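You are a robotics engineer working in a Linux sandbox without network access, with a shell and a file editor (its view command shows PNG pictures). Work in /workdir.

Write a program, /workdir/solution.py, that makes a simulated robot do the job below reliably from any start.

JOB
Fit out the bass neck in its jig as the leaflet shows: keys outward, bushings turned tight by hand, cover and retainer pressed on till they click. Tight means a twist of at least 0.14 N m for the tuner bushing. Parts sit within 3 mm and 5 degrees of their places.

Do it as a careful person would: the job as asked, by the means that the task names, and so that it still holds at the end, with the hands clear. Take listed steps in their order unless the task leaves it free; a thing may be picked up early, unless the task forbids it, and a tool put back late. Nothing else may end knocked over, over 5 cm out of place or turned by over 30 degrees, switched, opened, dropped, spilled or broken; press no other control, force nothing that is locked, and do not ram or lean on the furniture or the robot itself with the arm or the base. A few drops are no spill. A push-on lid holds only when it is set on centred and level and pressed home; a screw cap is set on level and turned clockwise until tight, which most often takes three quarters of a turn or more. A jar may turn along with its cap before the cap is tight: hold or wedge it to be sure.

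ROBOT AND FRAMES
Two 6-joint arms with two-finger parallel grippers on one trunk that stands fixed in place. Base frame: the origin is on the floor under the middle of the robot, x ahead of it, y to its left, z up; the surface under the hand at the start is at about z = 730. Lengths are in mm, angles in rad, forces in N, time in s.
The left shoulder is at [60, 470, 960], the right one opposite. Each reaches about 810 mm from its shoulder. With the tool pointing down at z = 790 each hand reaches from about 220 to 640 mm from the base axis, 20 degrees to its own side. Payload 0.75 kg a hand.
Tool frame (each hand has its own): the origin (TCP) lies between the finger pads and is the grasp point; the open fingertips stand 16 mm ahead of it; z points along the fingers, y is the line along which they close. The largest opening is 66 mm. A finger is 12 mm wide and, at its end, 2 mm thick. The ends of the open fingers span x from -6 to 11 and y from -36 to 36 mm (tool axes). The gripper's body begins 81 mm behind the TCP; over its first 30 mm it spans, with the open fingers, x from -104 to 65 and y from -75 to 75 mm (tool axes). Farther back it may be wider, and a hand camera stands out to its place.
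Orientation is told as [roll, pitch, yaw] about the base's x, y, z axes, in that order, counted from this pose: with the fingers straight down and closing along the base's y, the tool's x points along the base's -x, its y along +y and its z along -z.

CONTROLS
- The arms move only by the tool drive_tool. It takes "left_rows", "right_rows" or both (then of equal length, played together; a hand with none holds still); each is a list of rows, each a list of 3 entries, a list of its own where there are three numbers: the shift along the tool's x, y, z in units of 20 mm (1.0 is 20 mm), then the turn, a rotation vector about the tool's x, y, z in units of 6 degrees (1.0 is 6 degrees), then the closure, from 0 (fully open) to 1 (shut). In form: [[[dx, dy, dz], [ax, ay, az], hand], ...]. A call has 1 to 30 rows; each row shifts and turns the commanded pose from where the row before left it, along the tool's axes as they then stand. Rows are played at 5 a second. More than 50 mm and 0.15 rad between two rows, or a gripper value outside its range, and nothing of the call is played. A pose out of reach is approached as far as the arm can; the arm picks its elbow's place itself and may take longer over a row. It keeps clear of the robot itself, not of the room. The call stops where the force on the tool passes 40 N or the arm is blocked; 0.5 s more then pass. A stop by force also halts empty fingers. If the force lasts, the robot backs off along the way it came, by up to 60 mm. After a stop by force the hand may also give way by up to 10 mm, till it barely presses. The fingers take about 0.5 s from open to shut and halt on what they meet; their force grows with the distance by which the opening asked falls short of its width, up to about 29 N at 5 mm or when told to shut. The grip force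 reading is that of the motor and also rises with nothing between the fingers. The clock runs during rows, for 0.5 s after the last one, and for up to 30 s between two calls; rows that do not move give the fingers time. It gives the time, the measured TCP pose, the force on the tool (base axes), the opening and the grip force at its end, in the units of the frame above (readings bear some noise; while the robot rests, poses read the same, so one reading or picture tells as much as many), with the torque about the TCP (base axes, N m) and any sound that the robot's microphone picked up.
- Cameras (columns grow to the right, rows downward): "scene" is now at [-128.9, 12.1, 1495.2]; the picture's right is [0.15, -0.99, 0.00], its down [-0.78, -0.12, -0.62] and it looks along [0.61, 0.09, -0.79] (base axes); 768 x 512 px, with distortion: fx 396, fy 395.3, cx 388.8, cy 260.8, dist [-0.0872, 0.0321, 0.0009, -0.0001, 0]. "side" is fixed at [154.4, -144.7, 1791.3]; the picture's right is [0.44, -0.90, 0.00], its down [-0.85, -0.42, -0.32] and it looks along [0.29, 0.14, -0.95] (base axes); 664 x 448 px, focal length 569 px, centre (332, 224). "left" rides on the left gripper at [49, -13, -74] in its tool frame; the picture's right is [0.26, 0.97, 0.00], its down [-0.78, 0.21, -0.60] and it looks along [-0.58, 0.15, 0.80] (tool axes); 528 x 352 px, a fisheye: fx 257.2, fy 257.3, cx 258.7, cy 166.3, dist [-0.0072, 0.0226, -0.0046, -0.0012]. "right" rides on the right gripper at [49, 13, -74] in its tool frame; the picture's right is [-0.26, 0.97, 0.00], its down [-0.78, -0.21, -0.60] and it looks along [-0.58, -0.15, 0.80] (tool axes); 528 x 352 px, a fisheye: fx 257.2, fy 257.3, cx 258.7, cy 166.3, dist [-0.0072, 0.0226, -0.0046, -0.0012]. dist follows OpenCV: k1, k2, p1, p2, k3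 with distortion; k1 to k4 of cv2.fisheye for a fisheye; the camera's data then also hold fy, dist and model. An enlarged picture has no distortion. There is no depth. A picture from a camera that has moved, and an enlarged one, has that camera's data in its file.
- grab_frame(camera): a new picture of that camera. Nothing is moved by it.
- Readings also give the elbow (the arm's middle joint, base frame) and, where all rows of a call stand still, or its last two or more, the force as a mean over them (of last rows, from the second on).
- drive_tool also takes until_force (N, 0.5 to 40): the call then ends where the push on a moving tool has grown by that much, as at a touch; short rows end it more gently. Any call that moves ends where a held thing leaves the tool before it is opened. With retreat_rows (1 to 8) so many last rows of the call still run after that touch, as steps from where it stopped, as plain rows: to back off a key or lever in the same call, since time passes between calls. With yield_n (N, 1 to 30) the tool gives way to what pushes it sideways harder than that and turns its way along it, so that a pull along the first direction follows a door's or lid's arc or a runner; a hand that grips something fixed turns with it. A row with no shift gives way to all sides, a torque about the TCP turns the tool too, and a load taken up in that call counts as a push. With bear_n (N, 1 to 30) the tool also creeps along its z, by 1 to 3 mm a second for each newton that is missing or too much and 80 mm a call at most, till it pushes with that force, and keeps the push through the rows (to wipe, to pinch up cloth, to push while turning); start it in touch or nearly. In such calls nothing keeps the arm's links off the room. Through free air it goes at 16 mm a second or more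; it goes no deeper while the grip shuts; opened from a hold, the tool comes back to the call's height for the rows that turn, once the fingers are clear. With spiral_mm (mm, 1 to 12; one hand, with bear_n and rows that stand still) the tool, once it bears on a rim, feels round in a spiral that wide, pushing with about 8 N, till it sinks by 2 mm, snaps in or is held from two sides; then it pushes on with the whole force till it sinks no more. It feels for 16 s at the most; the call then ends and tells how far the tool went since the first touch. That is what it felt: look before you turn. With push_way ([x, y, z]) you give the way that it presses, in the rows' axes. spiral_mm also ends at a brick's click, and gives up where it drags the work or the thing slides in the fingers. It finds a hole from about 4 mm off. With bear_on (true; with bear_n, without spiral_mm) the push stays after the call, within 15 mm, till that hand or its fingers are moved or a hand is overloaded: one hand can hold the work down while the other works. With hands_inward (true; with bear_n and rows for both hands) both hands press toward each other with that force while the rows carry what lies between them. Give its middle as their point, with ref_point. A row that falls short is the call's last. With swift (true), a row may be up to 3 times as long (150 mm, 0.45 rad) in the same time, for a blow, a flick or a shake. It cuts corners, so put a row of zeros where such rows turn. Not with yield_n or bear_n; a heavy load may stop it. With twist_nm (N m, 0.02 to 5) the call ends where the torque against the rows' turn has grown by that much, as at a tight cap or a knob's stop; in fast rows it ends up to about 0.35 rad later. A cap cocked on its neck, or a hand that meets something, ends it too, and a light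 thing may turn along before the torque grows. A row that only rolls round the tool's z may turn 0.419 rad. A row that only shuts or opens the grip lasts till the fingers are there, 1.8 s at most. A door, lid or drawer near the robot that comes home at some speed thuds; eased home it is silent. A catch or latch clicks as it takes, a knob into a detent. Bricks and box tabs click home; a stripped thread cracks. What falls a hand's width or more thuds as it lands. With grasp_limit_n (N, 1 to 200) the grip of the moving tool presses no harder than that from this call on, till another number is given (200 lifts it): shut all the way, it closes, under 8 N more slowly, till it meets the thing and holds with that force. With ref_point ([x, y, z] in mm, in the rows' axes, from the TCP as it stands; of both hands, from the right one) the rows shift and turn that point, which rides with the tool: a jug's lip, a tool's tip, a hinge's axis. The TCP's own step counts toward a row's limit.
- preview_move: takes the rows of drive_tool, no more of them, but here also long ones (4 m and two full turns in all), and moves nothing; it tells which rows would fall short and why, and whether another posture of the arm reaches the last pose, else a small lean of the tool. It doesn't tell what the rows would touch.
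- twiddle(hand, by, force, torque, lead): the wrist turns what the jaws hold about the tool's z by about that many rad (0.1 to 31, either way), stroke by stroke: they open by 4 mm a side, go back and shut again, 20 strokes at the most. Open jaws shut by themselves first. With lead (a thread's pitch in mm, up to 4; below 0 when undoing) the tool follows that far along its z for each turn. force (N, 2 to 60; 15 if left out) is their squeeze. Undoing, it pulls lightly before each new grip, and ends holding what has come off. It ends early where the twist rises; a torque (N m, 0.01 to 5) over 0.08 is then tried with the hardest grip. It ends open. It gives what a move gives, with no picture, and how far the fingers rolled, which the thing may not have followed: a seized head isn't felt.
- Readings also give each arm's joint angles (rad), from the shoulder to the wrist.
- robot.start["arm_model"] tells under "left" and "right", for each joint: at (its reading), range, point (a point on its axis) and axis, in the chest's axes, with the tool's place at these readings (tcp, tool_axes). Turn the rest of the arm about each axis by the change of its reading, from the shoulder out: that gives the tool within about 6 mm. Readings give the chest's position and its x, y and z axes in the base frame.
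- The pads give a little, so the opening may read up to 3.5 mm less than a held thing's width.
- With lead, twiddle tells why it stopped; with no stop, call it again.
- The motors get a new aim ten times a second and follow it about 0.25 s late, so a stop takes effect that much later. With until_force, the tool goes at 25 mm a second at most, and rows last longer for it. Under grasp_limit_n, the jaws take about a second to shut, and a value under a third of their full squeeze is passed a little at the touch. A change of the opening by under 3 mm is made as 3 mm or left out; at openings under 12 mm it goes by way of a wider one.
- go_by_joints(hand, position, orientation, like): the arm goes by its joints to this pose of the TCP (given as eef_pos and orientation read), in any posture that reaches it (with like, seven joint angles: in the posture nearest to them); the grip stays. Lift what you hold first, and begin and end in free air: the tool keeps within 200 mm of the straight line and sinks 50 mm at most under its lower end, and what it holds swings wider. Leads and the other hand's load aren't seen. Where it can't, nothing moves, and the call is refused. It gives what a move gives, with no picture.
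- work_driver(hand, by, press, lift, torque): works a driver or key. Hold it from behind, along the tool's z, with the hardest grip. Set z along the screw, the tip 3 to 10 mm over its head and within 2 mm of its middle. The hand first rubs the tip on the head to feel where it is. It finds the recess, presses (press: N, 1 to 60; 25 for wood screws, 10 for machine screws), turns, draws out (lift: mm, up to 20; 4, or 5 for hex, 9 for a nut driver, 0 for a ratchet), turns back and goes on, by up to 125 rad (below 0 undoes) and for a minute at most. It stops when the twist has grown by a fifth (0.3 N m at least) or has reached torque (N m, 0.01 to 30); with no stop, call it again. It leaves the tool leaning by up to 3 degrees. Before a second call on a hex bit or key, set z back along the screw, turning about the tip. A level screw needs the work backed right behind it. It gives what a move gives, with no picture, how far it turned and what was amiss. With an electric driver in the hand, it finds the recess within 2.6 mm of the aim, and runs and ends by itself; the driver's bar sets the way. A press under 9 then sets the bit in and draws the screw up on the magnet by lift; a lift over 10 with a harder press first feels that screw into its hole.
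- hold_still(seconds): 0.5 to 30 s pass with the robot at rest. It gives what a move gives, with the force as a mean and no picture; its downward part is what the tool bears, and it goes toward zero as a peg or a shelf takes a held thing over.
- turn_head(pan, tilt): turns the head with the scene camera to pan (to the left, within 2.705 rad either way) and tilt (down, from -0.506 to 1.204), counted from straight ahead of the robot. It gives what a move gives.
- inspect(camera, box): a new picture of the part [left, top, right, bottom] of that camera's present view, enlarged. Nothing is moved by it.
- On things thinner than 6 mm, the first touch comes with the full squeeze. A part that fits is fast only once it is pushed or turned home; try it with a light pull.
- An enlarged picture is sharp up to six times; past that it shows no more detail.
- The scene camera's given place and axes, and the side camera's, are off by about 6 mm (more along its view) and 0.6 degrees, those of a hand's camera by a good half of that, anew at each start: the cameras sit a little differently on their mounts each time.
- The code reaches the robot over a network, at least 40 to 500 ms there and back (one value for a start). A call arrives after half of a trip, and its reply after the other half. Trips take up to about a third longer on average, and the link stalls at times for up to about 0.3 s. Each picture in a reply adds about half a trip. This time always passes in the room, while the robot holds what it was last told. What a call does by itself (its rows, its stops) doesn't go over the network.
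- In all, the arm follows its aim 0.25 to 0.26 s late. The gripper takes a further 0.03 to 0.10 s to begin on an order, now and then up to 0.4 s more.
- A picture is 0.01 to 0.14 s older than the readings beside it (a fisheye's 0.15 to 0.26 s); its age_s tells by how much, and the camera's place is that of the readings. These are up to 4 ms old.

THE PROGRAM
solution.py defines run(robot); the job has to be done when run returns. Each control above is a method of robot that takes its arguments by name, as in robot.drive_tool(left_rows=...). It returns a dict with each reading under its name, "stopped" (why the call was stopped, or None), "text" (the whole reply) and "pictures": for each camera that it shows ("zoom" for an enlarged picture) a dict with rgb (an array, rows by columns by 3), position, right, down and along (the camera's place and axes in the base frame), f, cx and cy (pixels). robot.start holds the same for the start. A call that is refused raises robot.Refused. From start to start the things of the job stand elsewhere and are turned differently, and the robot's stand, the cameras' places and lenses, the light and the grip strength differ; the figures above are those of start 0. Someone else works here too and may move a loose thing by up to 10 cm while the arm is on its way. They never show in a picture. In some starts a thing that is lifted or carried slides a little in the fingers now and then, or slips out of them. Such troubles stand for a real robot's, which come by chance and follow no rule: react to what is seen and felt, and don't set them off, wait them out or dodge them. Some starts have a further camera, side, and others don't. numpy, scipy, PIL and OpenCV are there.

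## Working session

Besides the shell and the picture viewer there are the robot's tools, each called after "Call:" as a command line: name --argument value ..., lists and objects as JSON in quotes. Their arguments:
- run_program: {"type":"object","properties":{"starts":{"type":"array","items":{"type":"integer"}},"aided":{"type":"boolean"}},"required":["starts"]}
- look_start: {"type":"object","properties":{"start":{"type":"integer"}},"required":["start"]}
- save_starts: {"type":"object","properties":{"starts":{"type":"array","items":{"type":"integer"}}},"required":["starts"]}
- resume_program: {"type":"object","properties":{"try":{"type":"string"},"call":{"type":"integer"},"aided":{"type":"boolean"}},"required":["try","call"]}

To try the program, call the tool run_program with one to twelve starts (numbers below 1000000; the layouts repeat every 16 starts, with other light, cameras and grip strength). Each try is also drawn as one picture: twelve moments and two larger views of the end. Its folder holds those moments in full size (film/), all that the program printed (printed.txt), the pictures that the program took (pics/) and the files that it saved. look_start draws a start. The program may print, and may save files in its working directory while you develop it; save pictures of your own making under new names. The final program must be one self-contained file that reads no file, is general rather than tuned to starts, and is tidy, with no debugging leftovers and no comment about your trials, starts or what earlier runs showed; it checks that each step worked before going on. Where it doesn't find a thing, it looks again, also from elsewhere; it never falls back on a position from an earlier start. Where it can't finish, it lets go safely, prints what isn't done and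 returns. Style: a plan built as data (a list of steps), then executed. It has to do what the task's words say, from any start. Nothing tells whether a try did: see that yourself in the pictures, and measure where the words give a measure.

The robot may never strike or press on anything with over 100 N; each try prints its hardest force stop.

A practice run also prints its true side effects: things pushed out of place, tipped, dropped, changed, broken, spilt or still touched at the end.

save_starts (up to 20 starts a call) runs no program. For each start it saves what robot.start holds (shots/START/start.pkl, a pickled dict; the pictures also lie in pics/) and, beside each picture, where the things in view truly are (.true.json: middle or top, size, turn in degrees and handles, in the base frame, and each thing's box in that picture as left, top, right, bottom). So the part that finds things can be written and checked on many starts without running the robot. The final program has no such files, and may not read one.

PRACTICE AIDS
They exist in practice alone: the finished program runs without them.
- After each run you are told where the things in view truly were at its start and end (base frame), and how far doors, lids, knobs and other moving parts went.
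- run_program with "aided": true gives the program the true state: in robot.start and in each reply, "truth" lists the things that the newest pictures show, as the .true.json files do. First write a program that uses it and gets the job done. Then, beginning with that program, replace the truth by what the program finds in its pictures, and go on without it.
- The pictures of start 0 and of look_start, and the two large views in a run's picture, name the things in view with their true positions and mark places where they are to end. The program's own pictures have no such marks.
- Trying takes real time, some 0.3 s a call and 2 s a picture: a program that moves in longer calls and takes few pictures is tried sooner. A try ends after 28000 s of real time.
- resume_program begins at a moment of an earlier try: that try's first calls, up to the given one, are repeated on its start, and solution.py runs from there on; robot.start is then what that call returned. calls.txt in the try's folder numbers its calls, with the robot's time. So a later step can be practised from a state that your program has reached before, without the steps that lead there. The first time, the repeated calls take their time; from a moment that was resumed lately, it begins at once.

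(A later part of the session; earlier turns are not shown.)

```bash
cd /workdir; cat src/l_spanner.py src/m_job.py src/n_run.py dev/harness.py
```

```text
# ------------------------------------------------------------------- bushings

HEX_WIDTH, SIXTH = 18.9, np.pi / 3
HEX_TIPS, CLEAR_WIDTH, TIGHT = FACE_Z + WASHER_Z + 2.0, 34.0, 0.25


class Spanner:
    """A hand that works on the bushing on one post, swinging about the post's axis."""

    def __init__(self, cell, arm, goal):
        self.cell, self.arm, self.post = cell, arm, goal[:2, 3]
        yaws = np.arange(-180, 360, 10) * DEG
        for tilt, steps in [(0, 18), (0, 12), (0, 6)] + [(tilt, 6) for tilt in range(4, 41, 4)]:
            self.tilt = tilt * DEG
            tools = np.array([self.tool(yaw) for yaw in yaws])
            costs = arm.strain(tools)
            for k in np.flatnonzero(np.isfinite(costs)):
                if cell.room(shifted(tools[k], 25 * Z), CLEAR_WIDTH, cap=4.0) < 3:
                    costs[k] = np.inf
            sums = np.lib.stride_tricks.sliding_window_view(costs, steps + 1).sum(1)
            if np.isfinite(sums.min()):
                self.end, self.start = yaws[np.argmin(sums)], yaws[np.argmin(sums) + steps]
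                return
        raise Trouble("a post is out of reach")

    def tool(self, yaw, height=HEX_TIPS, lead=None):
        """The fingertips are at this height beside the post; upright, they turn by the wrist alone."""
        lead = (6.0 if self.tilt else 0.0) if lead is None else lead
        return tool_at((*self.post, height), yaw, self.tilt) @ at(-lead, 0, -TIP[2])

    def path(self, first, last, step=0.14):
        return [self.arm.joints(self.tool(yaw)) for yaw in np.linspace(first, last, int(abs(last - first) / step) + 2)[1:]]

    def come_over(self, T, width):
        self.arm.closure = 1 - width / OPENING
        self.cell.travel(self.arm, shifted(T, 28 * Z))

    def jiggle(self, yaw):
        """Shake the washer under a loose bushing, so that the bushing's tube can drop through it."""
        arm, middle = self.arm, (self.start + self.end) / 2
        T = self.tool(middle + wrap(yaw - middle, SIXTH), FACE_Z + 2.9 * np.sin(self.tilt), 6.0 if self.tilt else 3.7)
        self.come_over(T, CLEAR_WIDTH)
        arm.follow(arm.line(T, 6), pushing(1))
        arm.grip(0)
        if abs(arm.width - 20.5) < 1.2:
            arm.wiggle(shifted(T, 3 * Z), 1.8, 0.0)
        arm.grip(CLEAR_WIDTH)
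        arm.move(shifted(T, 32 * Z), 9)

    def twist(self):
        """The torque that the wrist feels against a clockwise turn."""
        return -self.arm.moment @ tool_reading(self.arm.reply, self.arm.hand)[:3, 2]

    def tighten(self, yaw):
        """Run the bushing down stroke by stroke, and go on in small steps once it resists."""
        arm, turned, snug = self.arm, 0.0, False
        yaw = self.start - (self.start - yaw) % SIXTH
        self.come_over(self.tool(yaw), CLEAR_WIDTH)
        arm.settle(self.tool(yaw), 1.0, 4)
        trim = arm.trim.copy()
        for _ in range(50):
            first, twists = yaw, []
            if not snug:
                snug = arm.follow(self.path(yaw, self.end), pushing(2.5 * (turned < np.pi)), 0, twist_nm=0.13)
                yaw = self.end + wrap(yaw_of(arm.tool @ pose(DOWN)) - self.end) if snug else self.end
            while snug and yaw > self.end + DEG:
                arm.trim, yaw = trim.copy(), max(yaw - 4 * DEG, self.end)
                arm.follow([arm.joints(self.tool(yaw))], width=0)
                twists.append(self.twist())
                if len(twists) > 1 and min(twists[-2:]) > TIGHT and abs(arm.width + 1 - HEX_WIDTH) < 1.2:
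                    arm.grip(CLEAR_WIDTH)
                    return arm.move(shifted(arm.tool, 30 * Z), 9)
            snug = snug and (len(twists) < 8 or max(twists[-4:]) > 0.13)
            turned += (first - yaw) * (abs(arm.width + 1 - HEX_WIDTH) < 1.2)
            if turned > 7 * 2 * np.pi:
                break
            arm.trim, back = trim.copy(), self.path(yaw, self.start)
            arm.follow(back, width=CLEAR_WIDTH)
            trim += 0.4 * np.clip(back[-1] - arm.q, -0.008, 0.008)
            yaw, miss = self.start, gap(self.tool(self.start), arm.tool)
            arm.trim = trim.copy()
            if length(miss[:2]) > 2.5 or not -1.4 < miss[2] < 1.8:
                arm.settle(self.tool(yaw), 1.0, 4)
                trim = arm.trim.copy()
        arm.grip(CLEAR_WIDTH)
        arm.move(shifted(arm.tool, 30 * Z), 9)
        raise Trouble("a bushing does not get tight")
# -------------------------------------------------------------------- the job

POCKETS = [at(JIG_X + x, y, POCKET_Z, 0 if x > 0 else np.pi) for x, y in HOLES]
NECK_HOME, HEADSTOCK = at(JIG_X, 0, NECK_Z), np.array([0, -255.0, 0])
ASSEMBLY = joined([(SHAPES["neck"], NECK_HOME)] + [(SHAPES["tuner"], T) for T in POCKETS])
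SIDINGS = [(x, y, 0) for y in range(-365, -466, -20) for x in range(10, 231, 22)] + [(228, -120, 0), (228, -70, 0)]


def covered(points):
    """Whether any of these points lies under or close beside the neck and its tuners once they are in the jig."""
    return min(ASSEMBLY.clearance(ring(points[:, :2], z), 20.0).min() for z in (21.0, 35.0)) < 8


class Fitter(Hands):
    """The steps of the leaflet. Each raises Trouble unless it is seen to have worked."""

    def __init__(self, robot):
        super().__init__(robot)
        self.threaded = None

    def recover(self, lost):
        """Let go with both hands; if a part is lost, doubt all the loose ones."""
        for arm in self.arms.values():
            if not arm.parked:
                with contextlib.suppress(Trouble, self.robot.Refused):
                    self.let_go(arm)
        self.allow_drift(1.2)
        if lost:
            self.leads, self.threaded = [], None
            for thing in self.things:
                thing.sure = thing.fitted

    def accept(self, arm, part, goal, shift, tilt=90):
        """Count a part as fitted once it is seen at its goal."""
        self.see(arm, part, spread(3, 3, 8, 8))
        miss = gap(goal, part.T)
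        if length(miss[:3]) > shift or length(miss[3:5]) > tilt * DEG:
            raise Trouble(f"the {part.kind} does not sit right")
        part.fitted = True

    def vacant(self, kind, goals):
        taken = [part.T[:2, 3] for part in self.parts(kind, True)]
        return [T for T in goals if all(length(T[:2, 3] - place) > 20 for place in taken)]

    def clear_jig(self):
        """Move aside the parts that the keys or the neck would cover."""
        for _ in range(8):
            part = next((thing for thing in self.things if thing.kind in LOOSE[1:] and not thing.fitted
                         and covered(apply(thing.T, thing.shape.corners))), None)
            if part is None:
                return
            if not part.sure:
                self.examine(part.kind, part.centre * (1, 1, 0))
                continue
            spots = [T for T in self.roomy(SIDINGS, part) if not covered(ring(circle(30, *T[:2, 3]), 0))]
            arm, _, goal = self.bring(part.kind, [T @ rest for T in spots[:4] for rest in KINDS[part.kind].rests[:12]])
            self.set_down(arm, goal)
        raise Trouble("the jig is not clear")

    def fit_tuner(self):
        arm, part, goal = self.bring("tuner", self.vacant("tuner", POCKETS))
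        self.seat(arm, goal, PLATE_Z - POCKET_Z, 2.3)
        arm.follow(arm.line(self.holding_at(arm, goal), 2), pushing(3))
        self.release(arm, goal, spread(0.5, 1.5, 3, 1.5))
        self.accept(arm, part, goal, 1.5, 3.5)

    def fit_neck(self):
        """One hand holds the neck where it balances; the other's camera watches the holes meet the posts."""
        arm, neck, goal = self.bring("neck", [NECK_HOME])
        head, rim = apply(goal, HEADSTOCK), POCKET_Z + POST_TOP - NECK_Z
        watcher, T = self.vantage(head + 50 * Z, 70, 0, -15, [other for other in self.arms.values() if other is not arm], 45)
        watcher.closure, watcher.parked = 0.0, False
        self.cross(watcher, T)
        self.bearings(watcher, head, 300, neck)

        def watch():
            self.check_hold(arm, apply(neck.T, HEADSTOCK + HEAD_Z * Z), watcher, 300)
            return apply(neck.T, HEADSTOCK) - head

        arm.move(self.holding_at(arm, pose(goal[:3, :3], neck.T[:3, 3] * (1, 1, 0)), NECK_Z + rim + 16), 8)
        self.check_hold(arm, size=340)
        arm.follow(arm.paced([arm.q, *arm.line(self.holding_at(arm, goal, rim + 16), 30)], 12))
        watch()
        for attempt in range(5):
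            arm.settle(self.holding_at(arm, goal, rim + 7), 1.2, 3, apply(self.belief[neck], HEADSTOCK))
            if length(watch()[:2]) < 2.0:
                arm.move(self.holding_at(arm, goal, rim - 13), 3)
                if watch()[2] < rim - 5:
                    break
                arm.move(shifted(arm.tool, 24 * Z), 4)
        else:
            raise Trouble("the neck does not go over the posts")
        arm.move(self.holding_at(arm, goal, 2), 3)
        for attempt in range(6):
            if watch()[2] < 1.2:
                break
            arm.stir(self.holding_at(arm, goal), 1.5 + 0.4 * attempt, pushing(4))
        self.release(arm, goal, about(head, goal, (0.7, 0.7, 2, 0.3, 0.5, 0.1)))
        self.bearings(arm, neck.centre, 340)
        for swing in (-70, 70, 0):
            self.visit(head + HEAD_Z * Z, 70, swing, 0, arms=[watcher], size=300)
        if max(length(apply(neck.T, end) - apply(goal, end)) / most for end, most in ((HEADSTOCK, 1.6), (290 * Y, 3.0))) > 1:
            raise Trouble("the neck does not sit right")
        neck.fitted = True

    def posts(self, kind, height, turns):
        """The poses at this height on the posts that have no part of this kind yet."""
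        return self.vacant(kind, [at(*tuner.T[:2, 3], height, turn) for tuner in self.parts("tuner", True) for turn in turns])

    def slide_on(self, arm, goal, height):
        """Put the held part over its post and down to so high above the goal, as far as the fingers allow."""
        part = arm.held
        self.seat(arm, goal, POCKET_Z + POST_TOP - goal[2, 3], 3.0, 2.5)
        height = max(height, self.free_rise(arm, goal))
        for attempt in range(5):
            arm.move(self.holding_at(arm, goal, max(height, part.T[2, 3] - goal[2, 3] - 12) - 0.7), 3)
            above = part.T[2, 3] - goal[2, 3]
            if above < height + 2 + 0.5 * attempt:
                return
            if arm.force[2] > 3:
                arm.stir(self.holding_at(arm, goal, above - 2), 1.5, pushing(1))
        raise Trouble(f"the {part.kind} sticks on its post")

    def fit_washer(self):
        arm, part, goal = self.bring("washer", self.posts("washer", FACE_Z, [0]))
        self.slide_on(arm, goal, 0.0)
        self.release(arm, goal, spread(1.0, 0.5, 1, 1))
        self.accept(arm, part, goal, 2.8)

    def height_of(self, arm, part, goal):
        """How far a bushing is seen to stand above its goal."""
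        part.put(pose(rz(yaw_of(part.T)), goal[:3, 3] + 5 * Z), spread(0.4, 4, 1, 15))
        self.see(arm, part)
        return part.T[2, 3] - goal[2, 3]

    def fit_bushing(self):
        """Put a bushing on a post, unless one is loose there already, and turn it tight."""
        if self.threaded is None:
            arm, part, goal = self.bring("bushing", self.posts("bushing", FACE_Z + WASHER_Z - TUBE_Z, TURNS[:4]))
            self.slide_on(arm, goal, TUBE_Z + 0.5)
            self.release(arm, shifted(goal, 7.5 * Z), spread(0.4, 3, 1, 10))
            self.threaded = arm, part, goal
        arm, part, goal = self.threaded
        spanner = Spanner(self, arm, goal)
        for attempt in itertools.count():
            if self.height_of(arm, part, goal) < 6.5:
                break
            if attempt == 8:
                raise Trouble("a bushing does not pass its washer")
            spanner.jiggle(yaw_of(part.T))
        spanner.tighten(yaw_of(part.T))
        if self.height_of(arm, part, goal) > 1.8:
            raise Trouble("a bushing is not down on its washer")
        part.fitted, self.threaded = True, None

    def insert(self, kind, homes, rim, sink):
        """Put a part into its hole in the neck, whose rim it meets so high above its home."""
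        arm, part, goal = self.bring(kind, [self.neck.T @ T for T in homes])
        self.seat(arm, goal, rim, sink)
        arm.follow(arm.line(self.holding_at(arm, goal, self.free_rise(arm, goal)), 2), pushing(3))
        self.release(arm, goal, spread(0.4, 1.5, 2, 1))
        return arm, part, goal

    def fit_nut(self):
        homes = [at(0, NUT_Y, SLOT_Z, turn) for turn in (0, np.pi)]
        self.accept(*self.insert("nut", homes, BOARD_Z - SLOT_Z, 3.5), 2.0, 4.5)

    def click_in(self, kind, home, rim):
        arm, part, goal = self.insert(kind, [home], rim, 3.0)
        self.see(arm, part, spread(3, 3, 8, 8))
        if length(gap(goal, part.T)[:3] * (1, 1, 0.4)) > 2:
            raise Trouble(f"the {kind} is not in its hole")
        arm, clicked = self.press(part)
        if not clicked:
            raise Trouble(f"the {kind} does not click")
        part.put(goal, spread(0.4, 1, 1, 1))
        self.accept(arm, part, goal, 2.5)

    def fit_cover(self):
        self.click_in("cover", at(0, COVER_Y, HEAD_Z - TAB_Z), TAB_Z)

    def fit_retainer(self):
        self.click_in("retainer", at(*RETAINER_XY, HEAD_Z - PIN_Z), PIN_Z)
# ------------------------------------------------------------------- the plan

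PLAN = ([("find the jig, the neck and the parts", Fitter.survey), ("clear the jig", Fitter.clear_jig)]
        + [(f"set tuner {k} in its pocket, key outward", Fitter.fit_tuner) for k in range(1, 6)]
        + [("lay the neck over the posts", Fitter.fit_neck)]
        + [(f"put washer {k} on its post", Fitter.fit_washer) for k in range(1, 6)]
        + [(f"turn bushing {k} tight", Fitter.fit_bushing) for k in range(1, 6)]
        + [("set the nut in its slot", Fitter.fit_nut),
           ("press the cover on", Fitter.fit_cover),
           ("press the retainer on", Fitter.fit_retainer)])
ATTEMPTS = 5


def carry_out(fitter, name, step):
    """Try a step till it has worked, letting go after each failure."""
    for _ in range(ATTEMPTS):
        fitter.allow_drift(0.3)
        try:
            step(fitter)
            return True
        except (Trouble, fitter.robot.Refused) as trouble:
            print(f"Could not {name}: {trouble}.")
            fitter.recover(isinstance(trouble, Lost))
    return False


def run(robot):
    fitter = Fitter(robot)
    undone = list(itertools.dropwhile(lambda step: carry_out(fitter, *step), PLAN))
    with contextlib.suppress(Trouble, robot.Refused):
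        fitter.park_both()
    print("Not done: " + "; ".join(name for name, _ in undone) + "." if undone else "The neck is fitted out.")
# ------------------------------------------------------------ dev harness
import pickle, os, sys, time, types
np.set_printoptions(precision=2,suppress=True,linewidth=200)
class Proxy:
    def __init__(s,robot): s.robot=robot; s.start=robot.start; s.Refused=robot.Refused; s.calls=0; s.truth=robot.start.get('truth'); s.t=robot.start['t']
    def __getattr__(s,name):
        f=getattr(s.robot,name)
        def call(**k):
            r=f(**k); s.calls+=1; s.last=r; s.truth=r.get('truth') or s.truth; s.t=r.get('t',s.t)
            if name in('inspect','grab_frame'): p=next(iter(r['pictures'].values())); s.picture={**p,'rgb':cv2.imencode('.png',np.asarray(p['rgb']))[1]}
            for line in r['text'].split('\n'):
                if any(w in line.lower() for w in ('sound','click','thud','crack','heard')): print('   [%d] %s'%(s.calls,line[:200]))
            return r
        return call
class _P(pickle.Pickler):
    def persistent_id(s,o):
        if isinstance(o,Proxy): return ('robot',)
        if isinstance(o,Shape):
            for k,v in SHAPES.items():
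                if v is o: return ('shape',k)
        if isinstance(o,(type,types.FunctionType)) and globals().get(o.__name__) is o and o.__module__==Shape.__module__: return ('g',o.__name__)
class _U(pickle.Unpickler):
    def persistent_load(s,p): return s.robot if p[0]=='robot' else SHAPES[p[1]] if p[0]=='shape' else globals()[p[1]]
def checkpoint(cell,name,**extra):
    rb=cell.robot
    with open(f'state_{name}.pkl','wb') as f: _P(f).dump((cell,extra,rb.calls,rb.start,rb.truth))
    print(f'-- checkpoint {name} call {rb.calls} t {rb.t}')
def restore(robot,path):
    with open(path,'rb') as f:
        u=_U(f); u.robot=robot; cell,extra,robot.calls,robot.start,robot.truth=u.load()
    for a in cell.arms.values():
        if a.trim.ndim==2: a.trim=np.zeros(6); a.synced=True
        a.phase=getattr(a,'phase',0.); a.clicks=getattr(a,'clicks',0); a.oriented=getattr(a,'oriented',True)
    if not hasattr(cell,'leads'):
        cell.leads=[]; cell.kit_place=None; cell.neck=cell.things[[t.kind for t in cell.things].index('neck')]
        for t in cell.things: t.sure=True
    cell.threaded=getattr(cell,'threaded',None)
    return cell,extra
def drive(robot,steps=None,state=None,attempts=5):
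    import traceback
    global ATTEMPTS; ATTEMPTS=attempts
    rb=Proxy(robot); f=restore(rb,'/workdir/runs/'+state)[0] if state else Fitter(rb); done=[]
    try:
        for k in steps or range(len(PLAN)):
            print(f'#### step {k} {PLAN[k][0]} call {rb.calls} t {rb.t}')
            if not carry_out(f,*PLAN[k]): print(f'!! gave up at step {k} call {rb.calls}'); break
            checkpoint(f,str(k)); done.append(f'{k}:{rb.calls}')
        f.park_both()
    except Exception: print('!! '+traceback.format_exc()[-700:])
    print('== done',*done[-3:],'t',rb.t)
_recover=Fitter.recover
def _rec(s,lost):
    print(f'!!   at call {s.robot.calls}'); _recover(s,lost); checkpoint(s,f'r{s.robot.calls}')
Fitter.recover=_rec
def dots(view,items,txt=None):
    im=view.rgb[...,::-1].copy()
    for shape,T,others in items:
        t=Trace(view,shape,T,others,most=1200)
        if not len(t.uv): continue
        for u,q in zip(t.uv,t.support()):
            cv2.circle(im,(int(u[0]*16),int(u[1]*16)),10,(255,255,0) if q>.4 else (0,0,255),-1,cv2.LINE_AA,4)
    if txt: cv2.putText(im,txt,(5,15),0,.5,(0,255,255))
    return im
def shot(cell,view,txt=''):
    items=[(t.shape,t.T,[(o.shape,o.T) for o in cell.things if o is not t]) for t in cell.things]
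    cv2.imwrite(f'ov_{cell.robot.calls:04d}.jpg',dots(view,items,f'{cell.robot.calls} {txt}'),[1,88])
def six(g): return '['+' '.join('%.2f'%v for v in g[:3])+' | '+' '.join('%.1f'%(v/DEG) for v in g[3:])+']'
def truth_list(rb,n):
    out=[]
    for t in (rb.truth['things'] if isinstance(rb.truth,dict) else rb.truth):
        c=np.array(t['centre'])-(n[0],n[1],740); z=t['foot_top_z'][0]-740; y=t['yaw']*DEG; k=t['name'].split()[-1]
        if k=='tuner': y+=np.pi/2; c=c-rz(y)@(21.3,-6.8,0)
        if k in('nut','neck'): y+=np.pi/2
        out.append((k,at(c[0],c[1],z,y),t))
    return out
def truth_setup(cell):
    rb=cell.robot; things=rb.truth['things'] if isinstance(rb.truth,dict) else rb.truth
    cell.n=n=[t['centre'] for t in things if 'neck' in t['name']][0][:2]
    for a in cell.arms.values(): a.stand(inv(at(n[0],n[1],740)))
    for k,T,t in truth_list(rb,n):
        if t['tilt']<3: cell.things.append(Thing(k,cell.belief,T,spread(1,.1,.1,.3 if k=='neck' else 3)))
def traced(cls,name,show):
    f=getattr(cls,name)
    def g(s,*a,**k):
        pre=show(s,None,True,*a,**k); r=f(s,*a,**k); show(s,(r,pre),False,*a,**k); return r
    setattr(cls,name,g)
_line=[]
def _measure(s,r,before,view,thing,*a,**k):
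    if before: return thing.T.copy()
    f,T0=r
    if f.span>120 or thing.kind not in('kit','neck'): _line.append(f'{thing.kind}:{f.score:.2f}/{f.span:.0f}'+('' if f.found else '!')+(' d'+six(gap(T0,thing.T)) if thing.kind!='kit' and length(gap(T0,thing.T)*[1,1,1,30,30,30])>.8 else ''))
    s._view=view
    if k.get('shape'): s._in=1; _look(s,None,False,view.arm); _line.clear()
def _look(s,r,before,arm,*a,**k):
    if before: _line.clear(); s._in=getattr(s,'_in',0)+1; return
    s._in-=1
    if not s._in:
        print(f'  [{s.robot.calls}] look {arm.hand[0]}',*_line); shot(s,s._view); v=s._view; del s._view
        pickle.dump(dict(T=v.T,blind=np.packbits(v.blind),pic=s.robot.picture,things=[(t.kind,t.T,t.sure,t.fitted) for t in s.things]),open(f'view_{s.robot.calls:04d}.pkl','wb'))
def _examine(s,r,before,kind,foot):
    if before: return time.process_time(),s.robot.calls,list(s.things)
    new=[t for t in s.things if t not in r[1][2]]
    print(f'[{s.robot.calls}] examine {kind}',foot.round(),'->',[(t.kind,t.T[:3,3].round(1),'up',t.T[2,:3].round(2),round(yaw_of(t.T)/DEG)) for t in new],_line[-1:],f'calls {s.robot.calls-r[1][1]} cpu {time.process_time()-r[1][0]:.1f}')
    if hasattr(s,'_view'): shot(s,s._view,'examined'); del s._view
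def _survey(s,r,before):
    if before: return time.process_time()
    print(f'[{s.robot.calls}] t={s.robot.t} survey cpu {time.process_time()-r[1]:.0f} neck',six(gap(np.eye(4),s.neck.T)))
    for k in LOOSE: print('    ',k,*[f'{l.worth:.0f}{"*" if l.thing else ""}@({l.foot[0]:.0f},{l.foot[1]:.0f},{l.foot[2]:.0f})' +(f't{np.degrees(np.arccos(np.clip(l.T[2,2],-1,1))):.0f}' if l.T[2,2]<.99 else '') for l in s.leads if l.kind==k])
def _settle(s,r,before,T,*a,**k):
    if before: return s.robot.calls
    print(f'  [{s.robot.calls}] settle {s.robot.calls-r[1]}x',gap(T,s.tool)[:3])
def _move(s,r,before,T,*a,**k):
    if not before: print(f'  [{s.robot.calls}] move',gap(T,s.tool)[:3],'F',s.force)
def _follow(s,r,before,path,wrench=0.,*a,**k):
    if not before and (np.any(wrench) or a or 'width' in k): print(f'  [{s.robot.calls}] push',gap(s.place_of(path[-1]),s.tool)[:3],'F',s.force,'w',s.width,'Mz %.2f'%(-s.moment@tool_reading(s.reply,s.hand)[:3,2]),'STOP' if r[0] else '')
def _grip(s,r,before,w,*a,**k):
    if not before: print(f'  [{s.robot.calls}] grip {w:.0f} ->',s.width,s.reply[s.hand+'_finger_force'])
def _plan(s,r,before,*a,**k):
    if before: return time.process_time()
    c=r[0]; U=s.part.T@c.grip; V=c.goal@c.grip; tl=lambda U:round(angle_between(U[:3,2],-Z)/DEG*np.sign(-U[2,0]))
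    print(f'[{s.cell.robot.calls}] t={s.cell.robot.t} plan {s.part.kind} {c.arm.hand} final={c.final} from',s.part.T[:3,3].round(),'to',c.goal[:3,3].round(),f'tilt {tl(U)} {tl(V)} w={c.pinch.width} d={c.pinch.depth} cpu {time.process_time()-r[1]:.1f}')
for _c,_n,_f in ((Cell,'measure',_measure),(Cell,'look',_look),(Cell,'bearings',_look),(Scout,'examine',_examine),(Scout,'survey',_survey),(Arm,'settle',_settle),(Arm,'move',_move),(Arm,'follow',_follow),(Arm,'grip',_grip),(Planner,'plan',_plan)): traced(_c,_n,_f)
PLAN[0]=(PLAN[0][0],Fitter.survey)
import builtins
_log=[]
def print(*a,**k):
    if not _log: _log.append(open('log.txt','w',buffering=1))
    builtins.print(*a,**k,file=_log[0])
    if str(a[0]).startswith(('==','!!','Could not','Not done','The neck')): builtins.print(*a,**k)
```

View /tmp/a.png

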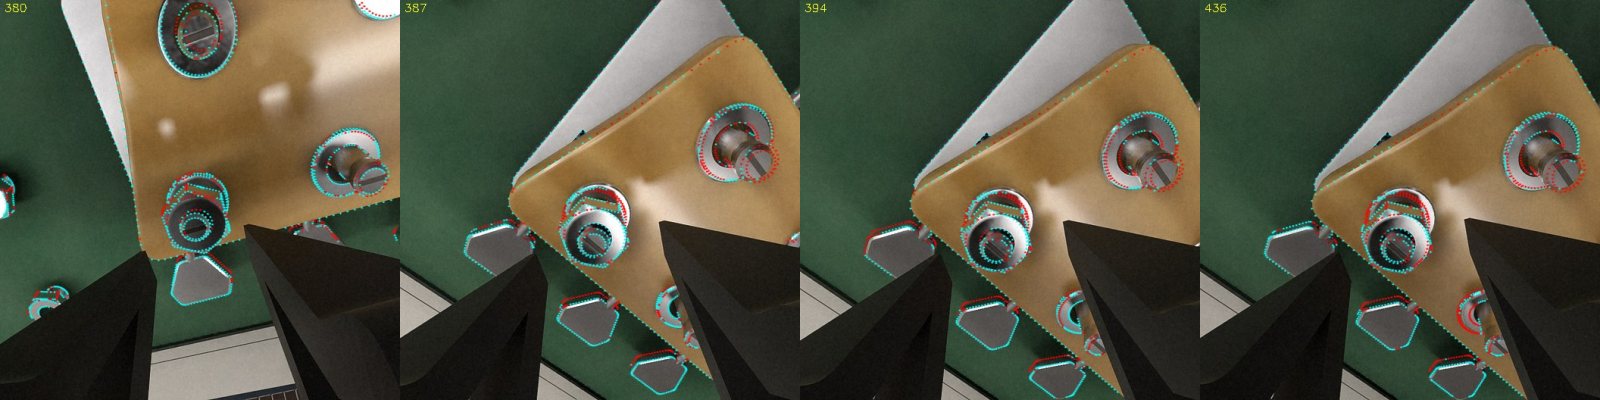

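```bash
cd /workdir; dev/lg 045_start15 354 440 | cut -c1-170
```

```text
[354] look l kit:0.85/132 neck:0.88/499 tuner:0.66/400 washer:0.76/509
#### step 13 turn bushing 1 tight call 354 t 752.9
[358] look r kit:0.85/1027 neck:0.80/298
[358] examine bushing [83. -366. -0.] -> [('bushing', ([83.6, -366.5, 0.]), 'up', ([0. , -0.01, 1.]), -5)] ['bushing:0.74/535'] calls 4 cpu 1.1
[358] t=764.7 plan bushing right final=True from [84. -367. 0.] to [168. -303. 34.] tilt 0 0 w=18.9 d=2.0 cpu 0.4
[360] look r kit:0.90/487 bushing:0.74/726
[363] settle 3x [-1.58 -0.63 -1.]
[364] look r kit:0.89/534 bushing:0.73/811
[366] grip 0 -> 18.1 33.7
[367] move [0.83 -0.02 0.46] F [3.2 2.8 -1.2]
[368] look r kit:0.92/324 bushing:0.68/639
[370] look r kit:1.00/244 neck:0.81/520 tuner:0.70/200 d[0.37 -0.70 -0.22 | -0.0 -0.2 0.0] bushing:0.77/615
[373] settle 3x [-1.36 -0.73 -2.3]
[374] look r kit:0.96/256 neck:0.78/489 tuner:0.87/166 bushing:0.66/623
[375] move [-0.07 0.63 1.17] F [3.2 2.2 2.3]
[376] push [-1.26 -2.02 -4.66] F [-1.9 -2.7 -1.8] w 18.1 Mz 0.02
[377] move [0.29 -1.22 0.04] F [5.9 4.9 6.1]
[378] grip 27 -> 27.1 0.2
[379] move [-0.96 -0.34 -0.97] F [4.8 4.1 0.4]
[380] look r kit:0.96/270 neck:0.75/615 tuner:0.84/413 bushing:0.75/638 d[0.22 -0.61 6.14 | 0.2 0.4 -0.1]
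[382] push [-2.8 -0.99 0.48] F [0.1 0.1 6.2] w 34.0 Mz 0.01
[383] grip 0 -> 20.8 33.2
[385] grip 34 -> 33.8 0.0
[386] move [-1.59 -0.85 -1.18] F [2.5 3.5 0.2]
[387] look r kit:0.99/385 neck:0.73/851 tuner:0.76/360 bushing:0.75/686 d[0.55 -0.85 3.68 | -0.2 -0.1 1.4]
[389] push [-2.79 -1.23 0.82] F [-5.5 -6. 0.4] w 33.8 Mz -0.05
[390] grip 0 -> 20.8 32.7
[392] grip 34 -> 33.8 0.0
[393] move [-3.13 -1.23 -3.05] F [1.2 1.5 -1.9]
[394] look r kit:0.97/437 neck:0.75/863 tuner:0.72/358 bushing:0.75/685 d[0.53 -0.83 3.69 | -0.3 -0.2 0.4]
[396] push [-2.74 -0.47 0.47] F [-1. -1.1 5.5] w 33.6 Mz -0.08
[397] grip 0 -> 20.6 32.5
[399] grip 34 -> 33.6 0.1
[400] move [-3. -0.68 -1.97] F [0. -0.2 -0.7]
[401] look r kit:0.99/426 neck:0.74/862 tuner:0.71/373 bushing:0.74/681 d[0.43 -0.68 3.61 | -0.2 -0.1 -0.6]
[403] push [-2.04 -0.57 0.43] F [-0.1 -1.2 6.5] w 33.4 Mz -0.01
[404] grip 0 -> 20.4 33.1
[406] grip 34 -> 34.4 0.1
[407] move [-2.48 -0.91 -2.65] F [0.8 0. -0.6]
[408] look r kit:0.99/424 neck:0.74/853 tuner:0.71/363 bushing:0.75/668 d[0.48 -0.44 4.60 | -0.2 -0.2 0.2]
[410] push [-2.1 -1.07 0.4] F [2.7 2.3 7.7] w 34.4 Mz 0.00
[411] grip 0 -> 20.4 32.3
[413] grip 34 -> 34.4 0.1
[414] move [-2.43 -0.94 -1.86] F [3.6 3.5 0.]
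[415] look r kit:0.99/426 neck:0.76/862 tuner:0.71/363 bushing:0.75/684 d[0.43 -0.76 3.37 | -0.3 -0.1 -0.1]
[417] push [-2.68 -0.37 0.46] F [-0.9 -0.1 5.7] w 34.4 Mz 0.06
[418] grip 0 -> 20.4 32.9
[420] grip 34 -> 34.2 0.1
[421] move [-2.96 -0.82 -2.45] F [1.8 1.6 -0.7]
[422] look r kit:0.96/448 neck:0.76/867 tuner:0.72/360 bushing:0.75/690 d[0.44 -0.73 3.64 | -0.3 -0.2 0.2]
[424] push [-2.73 -0.4 0.98] F [-6.8 -5.4 0.6] w 34.4 Mz 0.05
[425] grip 0 -> 20.4 33.1
[427] grip 34 -> 34.4 0.0
[428] move [-2.64 -1.26 -3.81] F [0.7 1.8 -0.7]
[429] look r kit:0.99/427 neck:0.74/862 tuner:0.72/364 bushing:0.74/696 d[0.56 -0.81 3.80 | -0.2 -0.2 0.0]
[431] push [-2.24 -0.85 0.54] F [2.7 1.6 8.7] w 34.2 Mz 0.02
[432] grip 0 -> 20.4 32.5
[434] grip 34 -> 34.4 0.0
[435] move [-3.15 -1.52 -3.64] F [-0.3 -1.2 -0.2]
[436] look r kit:0.97/449 neck:0.73/858 tuner:0.72/354 bushing:0.75/687 d[0.57 -0.85 3.69 | -0.3 -0.2 0.7]
Could not turn bushing 1 tight: a bushing does not pass its washer.
!! at call 436
[437] grip 40 -> 40.3 0.1
[439] look r kit:0.99/427 neck:0.79/857 tuner:0.78/376 bushing:0.70/554 d[0.67 -0.81 3.56 | -0.2 -0.3 0.0]
```

```bash
cd /workdir; dev/lg 045_start10 100 140 | cut -c1-170; echo ------; dev/lg 045_start4 255 282 | cut -c1-170
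```

```text
[100] push [0.74 -0.14 1.18] F [3. -5.6 2.4] w 8.2 Mz 0.07
[101] push [0.63 -0.22 1.2] F [4.7 -7.3 3.7] w 8.2 Mz 0.05
[102] push [0.16 -0.7 0.92] F [5.5 -9. 6.6] w 8.2 Mz 0.05
[103] move [-0.72 -0.04 -1.78] F [-4.5 7.5 -1.2]
[104] look l kit:0.68/1849 tuner:0.66/1192 d[-0.57 0.89 -0.18 | 1.3 0.9 -0.3]
[107] settle 3x [0.57 -0.86 1.03]
[108] look l kit:0.70/1892 tuner:0.68/1214
[109] move [0.6 -0.74 -0.37] F [-4.4 6.8 -0.1]
[110] push [-0.14 0.48 1.04] F [0.7 -1.1 1.8] w 8.2 Mz -0.03
[111] push [0.78 0.07 1.13] F [-1.8 3.9 3.4] w 8.2 Mz -0.06
[112] push [0.51 0.49 1.25] F [-3.5 6.3 2.8] w 8.2 Mz 0.03
[113] push [0.58 0.14 1.19] F [-2.3 2.5 1.1] w 8.2 Mz -0.02
[114] move [-0.62 0.35 0.1] F [-4.4 7.4 -1.]
[115] look l kit:0.71/1852 tuner:0.65/1223
[117] settle 2x [0.04 0.55 0.41]
[118] look l kit:0.71/1880 tuner:0.67/1254
[119] move [0.85 0.43 2.03] F [-3.5 7.8 -1.2]
[120] push [0.17 0.96 1.35] F [3. -3.9 5.] w 8.2 Mz -0.08
[121] push [-0.13 0.56 1.26] F [5.1 -7.9 3.9] w 8.2 Mz -0.00
[122] push [0.47 -0.64 1.07] F [-1.3 1.3 5.5] w 8.2 Mz 0.07
[123] push [0.21 0.7 1.1] F [-1. 3.1 3.6] w 8.2 Mz 0.06
[124] move [-1.22 0.95 -2.3] F [2.9 -2. -2.4]
[125] look l kit:0.69/1883 tuner:0.66/1231
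[128] settle 3x [-1.19 0.56 0.56]
[129] look l kit:0.68/1906 tuner:0.66/1243
[130] move [-0.57 0.16 0.84] F [-1.4 3.9 -0.8]
[131] push [0.44 -1.02 0.95] F [1.4 -4. 4.3] w 8.2 Mz 0.05
[132] push [0.61 -0.41 0.96] F [1.1 -0.6 4.2] w 8.2 Mz 0.03
[133] push [0.5 -0.23 1.14] F [-0.7 0.9 3.9] w 8.2 Mz 0.01
[134] push [-0.53 0.15 1.23] F [-4.9 9.1 2.7] w 8.2 Mz -0.00
[135] move [0.43 0.34 -3.83] F [2.7 -7.5 -1.5]
Could not set tuner 1 in its pocket, key outward: the tuner does not go in.
!! at call 135
[138] move [-0.31 -0.73 0.63] F [6.4 -5.5 -1.2]
[139] grip 20 -> 20.2 0.0
[140] t=326.8 plan tuner left final=True from [341. 103. 1.] to [123. -238. 12.] tilt 38 40 w=9.2 d=8 cpu 0.0
------
[258] look r kit:0.89/398 neck:0.85/483 tuner:0.65/1117
[261] settle 3x [0.29 -0.29 -1.5]
[262] look r kit:0.90/224 neck:0.86/619 tuner:0.60/1096
[264] grip 0 -> 8.4 28.2
[265] move [-0.24 0.36 -2.37] F [0.8 0.2 -1.4]
[266] look r kit:0.83/155 neck:0.86/440 tuner:0.59/1025
[268] look r kit:0.93/1040 tuner:0.49/971
[271] settle 3x [-1.19 0.17 0.36]
[272] look r kit:0.96/947 tuner:0.50/993
[273] move [0.57 0.82 -0.11] F [-0.7 -0.6 0.4]
[274] push [-0.44 -0.36 -2.36] F [-3.1 -1.6 1.1] w 8.4 Mz -0.04
[275] push [-0.13 0.18 0.23] F [0.9 1. 0.7] w 8.4 Mz -0.00
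[276] grip 17 -> 17.4 0.0
[277] move [0.97 0.22 -1.64] F [9. 5.5 -0.9]
[278] look r kit:0.42/949! tuner:0.63/1079 d[-1.05 0.18 -1.63 | -0.1 0.6 -0.1]
Could not set tuner 5 in its pocket, key outward: the tuner does not sit right.
!! at call 278
[279] grip 29 -> 29.3 0.0
[280] t=617.7 plan tuner right final=True from [168. -200. 10.] to [169. -200. 12.] tilt 29 30 w=9.2 d=8 cpu 0.1
[282] look r kit:0.94/893 tuner:0.66/1058 d[1.38 0.61 0.96 | 0.0 -0.1 0.1]
```

```bash
cd /workdir; grep -n "step 1[3-8]\|grip 0 -> 20\.\|Could" runs/045_start1/log.txt | sed -n '1,60p' | cut -c1-120
```

```text
236:  [355] grip 0 -> 20.3 33.0
256:  [381] grip 0 -> 20.3 33.1
276:  [409] grip 0 -> 20.3 32.9
296:  [430] grip 0 -> 20.3 32.6
316:  [455] grip 0 -> 20.3 33.2
330:Could not put washer 5 on its post: the fingers did not close on the washer.
348:  [512] grip 0 -> 20.3 32.8
362:#### step 13 turn bushing 1 tight call 526 t 1134.8
391:  [561] grip 0 -> 20.3 33.0
422:#### step 14 turn bushing 2 tight call 593 t 1343.0
445:  [626] grip 0 -> 20.3 32.8
450:Could not turn bushing 2 tight: stopped in row 1 (right hand): the force on the tool passed its limit at 40 N (the r
456:  [640] grip 0 -> 20.3 33.0
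484:#### step 15 turn bushing 3 tight call 669 t 1554.0
531:#### step 16 turn bushing 4 tight call 721 t 1737.7
578:#### step 17 turn bushing 5 tight call 773 t 1916.3
599:  [803] grip 0 -> 20.8 33.2
628:#### step 18 set the nut in its slot call 832 t 2110.2
720:Could not press the retainer on: the retainer does not click.
```

```bash
cd /workdir; dev/lg 045_start10 84 100 | cut -c1-170; dev/lg 045_start10 140 165 | cut -c1-170; dev/ov 045_start10 93,97,104,115,118,129 3 520 && echo ok
```

```text
[84] look l kit:0.98/145 tuner:0.65/1037
[86] settle 2x [-0.79 -0.53 -0.28]
[87] look l tuner:0.63/1286
[89] grip 0 -> 8.2 29.0
[90] move [-0.25 0.2 -0.93] F [2.2 -1.4 -1.1]
[91] look l tuner:0.66/1085
[93] look l kit:0.69/1853 tuner:0.66/1224
[96] settle 3x [0.07 -0.16 2.44]
[97] look l kit:0.71/1880 tuner:0.67/1231
[98] move [-0.25 -0.28 0.55] F [-4.4 7.8 -0.9]
[99] push [0.76 -0.07 1.16] F [-0.2 -0.6 3.1] w 8.2 Mz -0.06
[100] push [0.74 -0.14 1.18] F [3. -5.6 2.4] w 8.2 Mz 0.07
[140] t=326.8 plan tuner left final=True from [341. 103. 1.] to [123. -238. 12.] tilt 38 40 w=9.2 d=8 cpu 0.0
[142] look l kit:0.98/126 tuner:0.68/1018 d[-0.98 0.38 -1.38 | 0.1 -2.0 -0.6]
[143] settle 1x [-0.75 -0.27 0.62]
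[144] look l tuner:0.65/1231
[146] grip 0 -> 8.2 29.0
[147] move [0.39 0.07 0.1] F [0.8 -0.5 -1.3]
[148] look l tuner:0.65/1070
[150] look l kit:0.69/1834 tuner:0.65/1212
[153] settle 3x [-0.55 -0.66 -0.5]
[154] look l kit:0.73/1844 tuner:0.65/1232
[155] move [-0.32 -0.97 2.02] F [-6.2 10.8 -0.1]
[156] push [-0.65 0.88 0.93] F [0.9 -0.7 2.1] w 8.2 Mz -0.07
[157] push [0.3 -0.69 1.18] F [-1.6 2.8 3.] w 8.2 Mz 0.06
[158] push [0.24 -0.37 1.13] F [-0.8 -0.6 4.2] w 8.2 Mz 0.01
[159] push [0.75 -0.28 1.11] F [1.3 -3. 4.] w 8.2 Mz 0.08
[160] move [-0.26 0.04 -1.8] F [-0.2 -0.4 -1.5]
[161] look l kit:0.95/1826 tuner:0.66/1218 d[-0.95 0.83 -0.62 | 1.0 1.2 0.4]
[164] settle 3x [-0.45 0.17 -0.63]
[165] look l kit:0.95/1796 tuner:0.67/1242 d[0.72 -0.59 0.71 | -0.5 -0.9 -0.6]
[93, 97, 104, 115, 118, 129]
ok
```

View /tmp/a.png

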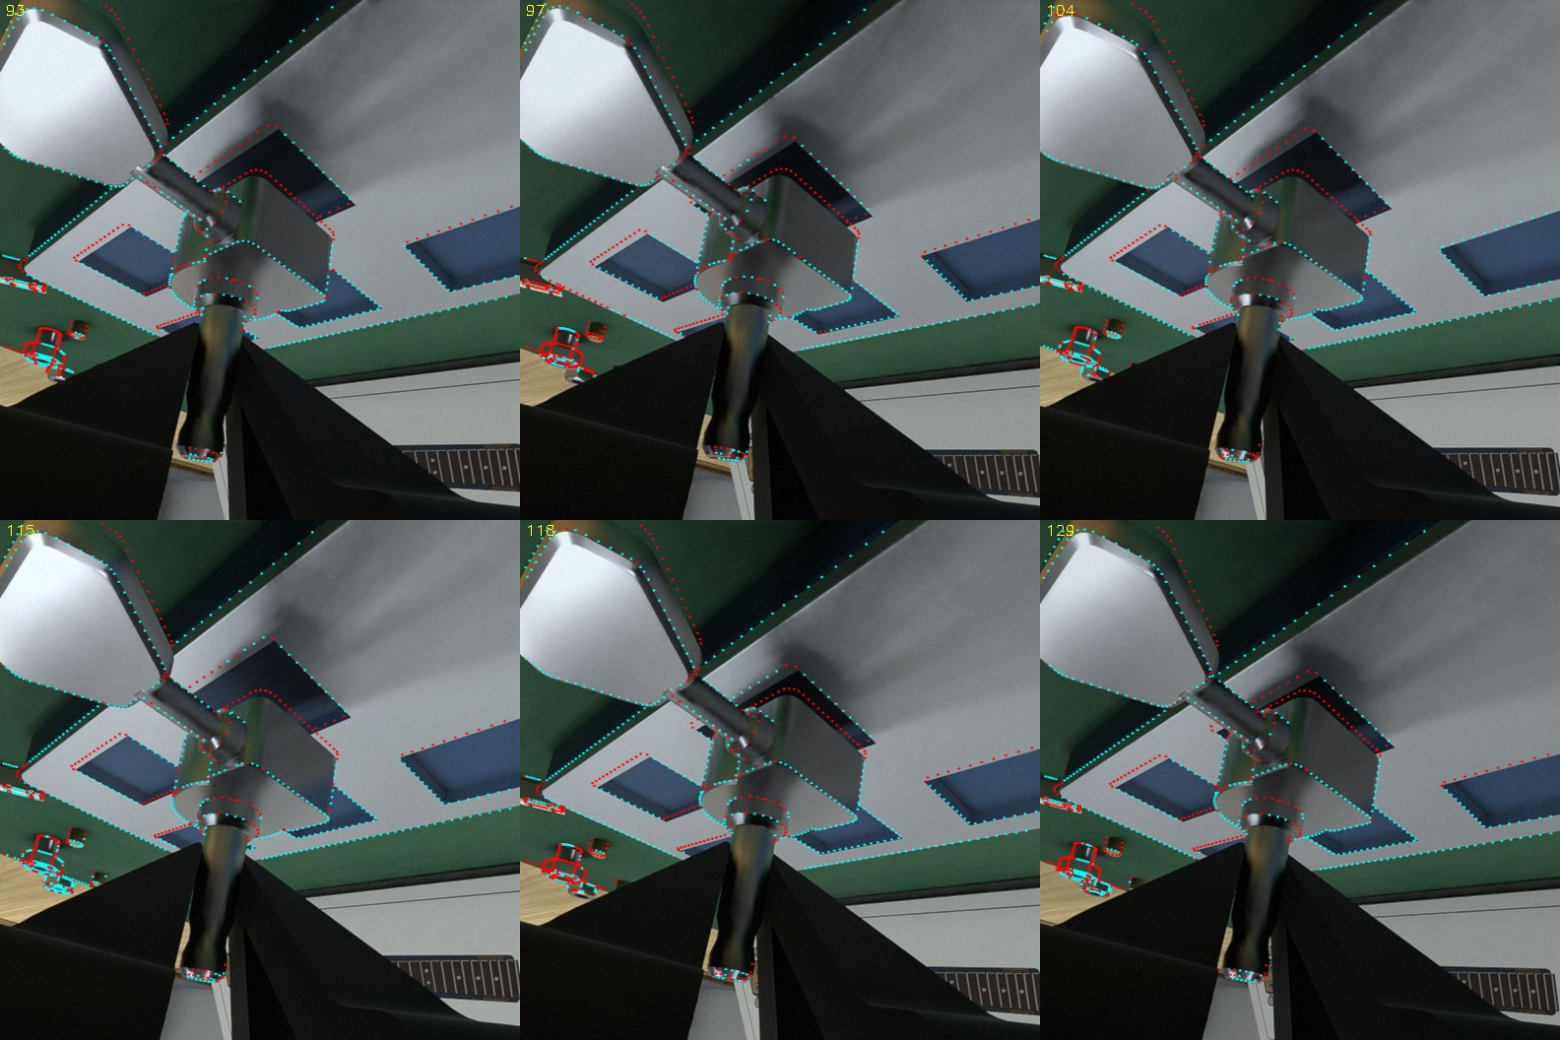

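```bash
cd /workdir; dev/ov 045_start4 272,278,282 3 520 && echo ok
```

```text
[272, 278, 282]
ok
```

View /tmp/a.png

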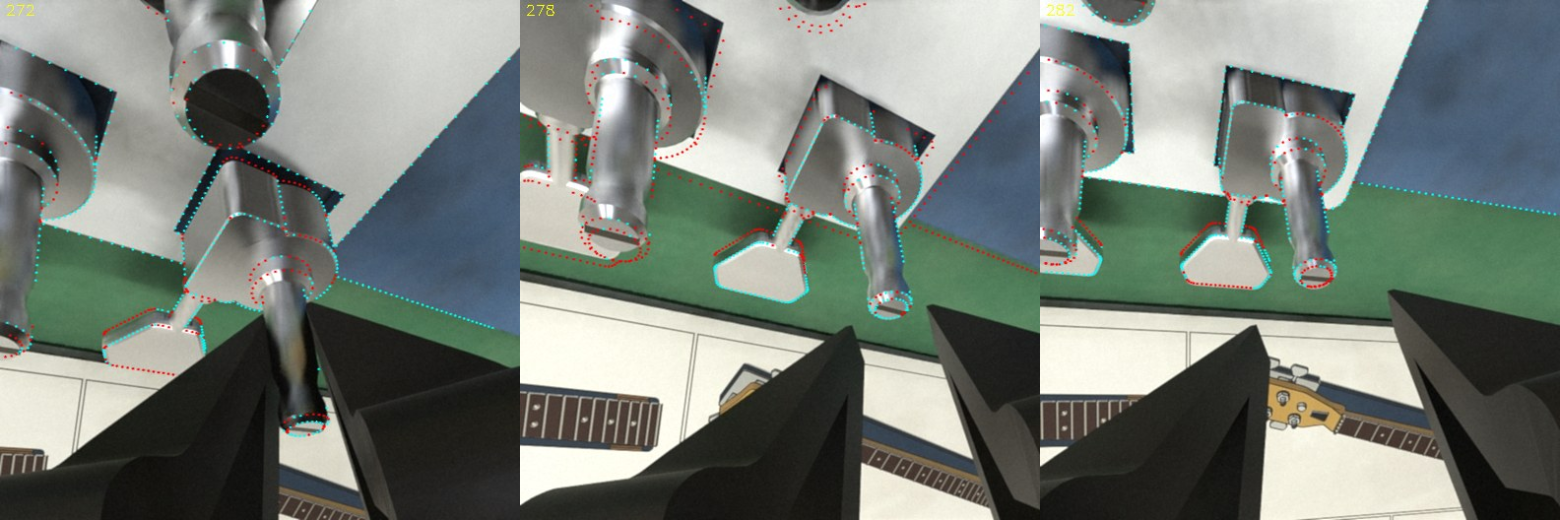

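```bash
cd /workdir; grep -h -i "heard\|sound" runs/04[0-5]*/log.txt | cut -c1-200 | sed 's/\[[0-9]*\]//' | sort | uniq -c; dev/lg 045_start1 892 997 "look" | cut -c1-150
```

```text
      1     heard: pop
      4     heard: snap
#### step 20 press the retainer on call 892 t 2224.1
[894] examine retainer [16. -468. 0.] -> [('retainer', ([15.6, -468.6, -0.1]), 'up', ([0. , -0.01, 1.]), -4)] ['retainer:0.70/289'] calls 2 cpu 0.7
[894] t=2229.6 plan retainer right final=True from [16. -469. -0.] to [133. -200. 34.] tilt -5 -5 w=16 d=3.0 cpu 0.0
[899] settle 3x [-0.45 0.07 -0.14]
[902] grip 0 -> 14.3 32.9
[903] move [1.01 -0.42 0.75] F [3.1 -0.3 -1.]
[908] settle 2x [-0.1 -0.6 -0.94]
[910] move [0.58 -0.31 1.43] F [-1.7 -0.6 -0.2]
[911] push [0.97 0.13 3.02] F [3.5 1.8 6.6] w 14.3 Mz -0.00
[912] push [1.18 0.22 2.92] F [0.4 0. 9.2] w 14.3 Mz 0.06
[913] push [0.88 0.52 3.01] F [-0.8 -1.2 3.3] w 14.3 Mz -0.03
[914] push [1. 0.6 2.92] F [-2. -0.5 4.4] w 14.3 Mz 0.01
[915] move [0.68 -0.5 -0.14] F [-0.5 -1.4 -2.3]
[919] settle 3x [-0.56 -0.8 -0.96]
[921] move [-0.04 0.72 0.94] F [-1.4 -1.9 -0.2]
[922] push [0.64 1.04 3.12] F [-2.3 -1.9 3.] w 14.3 Mz 0.00
[923] push [0.57 1.34 3.04] F [-1.6 0.5 5.1] w 14.3 Mz 0.01
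[924] push [0.54 1.25 3.12] F [1.3 0.6 4.6] w 14.3 Mz 0.07
[925] push [-0.33 -0.3 -0.33] F [-5.1 -3.7 -0.3] w 14.3 Mz -0.01
[926] heard: snap
[926] push [0.05 -0.07 0.88] F [4.1 1.9 7.] w 14.3 Mz -0.00
[927] grip 23 -> 23.4 0.1
[928] move [-0.22 -0.2 1.17] F [-1.4 -0.1 -1.8]
[932] settle 1x [-0.13 -0.44 0.47]
[933] move [-0.15 0.07 0.78] F [-0.4 -1.4 2.7]
[934] push [-0.07 0.09 1.57] F [3.1 1.79 11.1] w 0.0 Mz 0.03
[935] push [-0.17 0.1 1.56] F [-1.58 -0.77 10.57] w 0.0 Mz -0.02
[936] push [-0.17 -0.01 1.47] F [-0.72 0.22 15.8] w 0.0 Mz 0.03
[937] push [-0.07 -0.01 1.27] F [1.53 1.59 20.87] w 0.0 Mz 0.02
[938] push [0.24 -0.11 1.57] F [4.45 3.47 25.38] w 0.0 Mz 0.00
[939] push [0.24 -0.11 1.47] F [6.21 4.35 33.53] w 0.0 Mz 0.03
[941] move [0.52 0.07 0.36] F [-1.2 -0.9 -1.1]
Could not press the retainer on: the retainer does not click.
!! at call 941
[942] grip 12 -> 12.0 0.1
[943] t=2321.2 plan retainer right final=True from [133. -200. 33.] to [133. -200. 34.] tilt 0 0 w=16 d=3.0 cpu 0.1
[947] settle 2x [0.7 -0.6 0.09]
[950] grip 0 -> 14.3 33.5
[951] heard: pop
[951] move [0.17 -0.13 0.41] F [1.2 0.1 -1.7]
[955] settle 1x [0.45 0.08 -0.41]
[957] move [1.46 1.19 1.34] F [3.9 2.9 -0.8]
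[958] push [0.46 0.5 3.05] F [2.1 0.9 4.9] w 14.3 Mz -0.02
[959] push [0.14 0.21 2.94] F [-1.2 -1.2 5.6] w 14.3 Mz 0.02
[960] push [-0.17 1.4 3.21] F [3. 1.5 7.3] w 14.3 Mz 0.05
[961] push [-0.54 1.19 3.13] F [-1. -1.6 6.6] w 14.3 Mz 0.03
[962] move [-0.93 0.59 1.02] F [1.2 0.7 -1.9]
[966] settle 3x [0.55 0.01 0.94]
[968] move [0.48 0.35 0.87] F [-0.2 -0.2 1.6]
[969] push [0.68 0.46 3.06] F [0.8 -0.2 7.2] w 14.3 Mz 0.00
[970] push [0.63 0.39 3.13] F [-1.5 -1.5 3.9] w 14.3 Mz 0.03
[971] push [0.66 0.48 3.04] F [2.4 2.4 8.1] w 14.3 Mz 0.02
[972] push [0.63 0.39 3.12] F [-3.2 -1.1 4.9] w 14.3 Mz 0.03
[973] move [-0.1 0.48 -0.34] F [-1. -0.2 -2.7]
[975] settle 1x [0.07 0.48 -0.41]
[977] move [1.55 1.44 0.98] F [4.1 1.9 3.3]
[978] push [0.52 0.34 3.17] F [-3.5 -2.6 2.6] w 14.3 Mz 0.05
[979] push [-0.65 -0.48 -2.17] F [2.9 2.3 -0.8] w 14.3 Mz -0.03
[980] push [-0.09 0.04 1.9] F [1.3 0.6 5.1] w 14.3 Mz 0.01
[981] grip 23 -> 23.4 0.1
[982] move [-2.02 -0.76 0.36] F [-1.9 -0.8 -1.3]
[989] settle 4x [-0.95 0.01 -0.79]
[990] move [0.03 0.73 1.5] F [-3.7 -3.1 -0.6]
[991] push [0.34 0.83 2.02] F [0.41 0.53 6.83] w 0.0 Mz -0.03
[992] heard: snap
[992] push [0.22 0.64 0.71] F [0.09 0.43 12.9] w 0.0 Mz -0.05
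[994] move [-0.19 -0.3 0.89] F [0. -1.7 -0.9]
== done 18:855 19:892 20:995 t 2424.1
```

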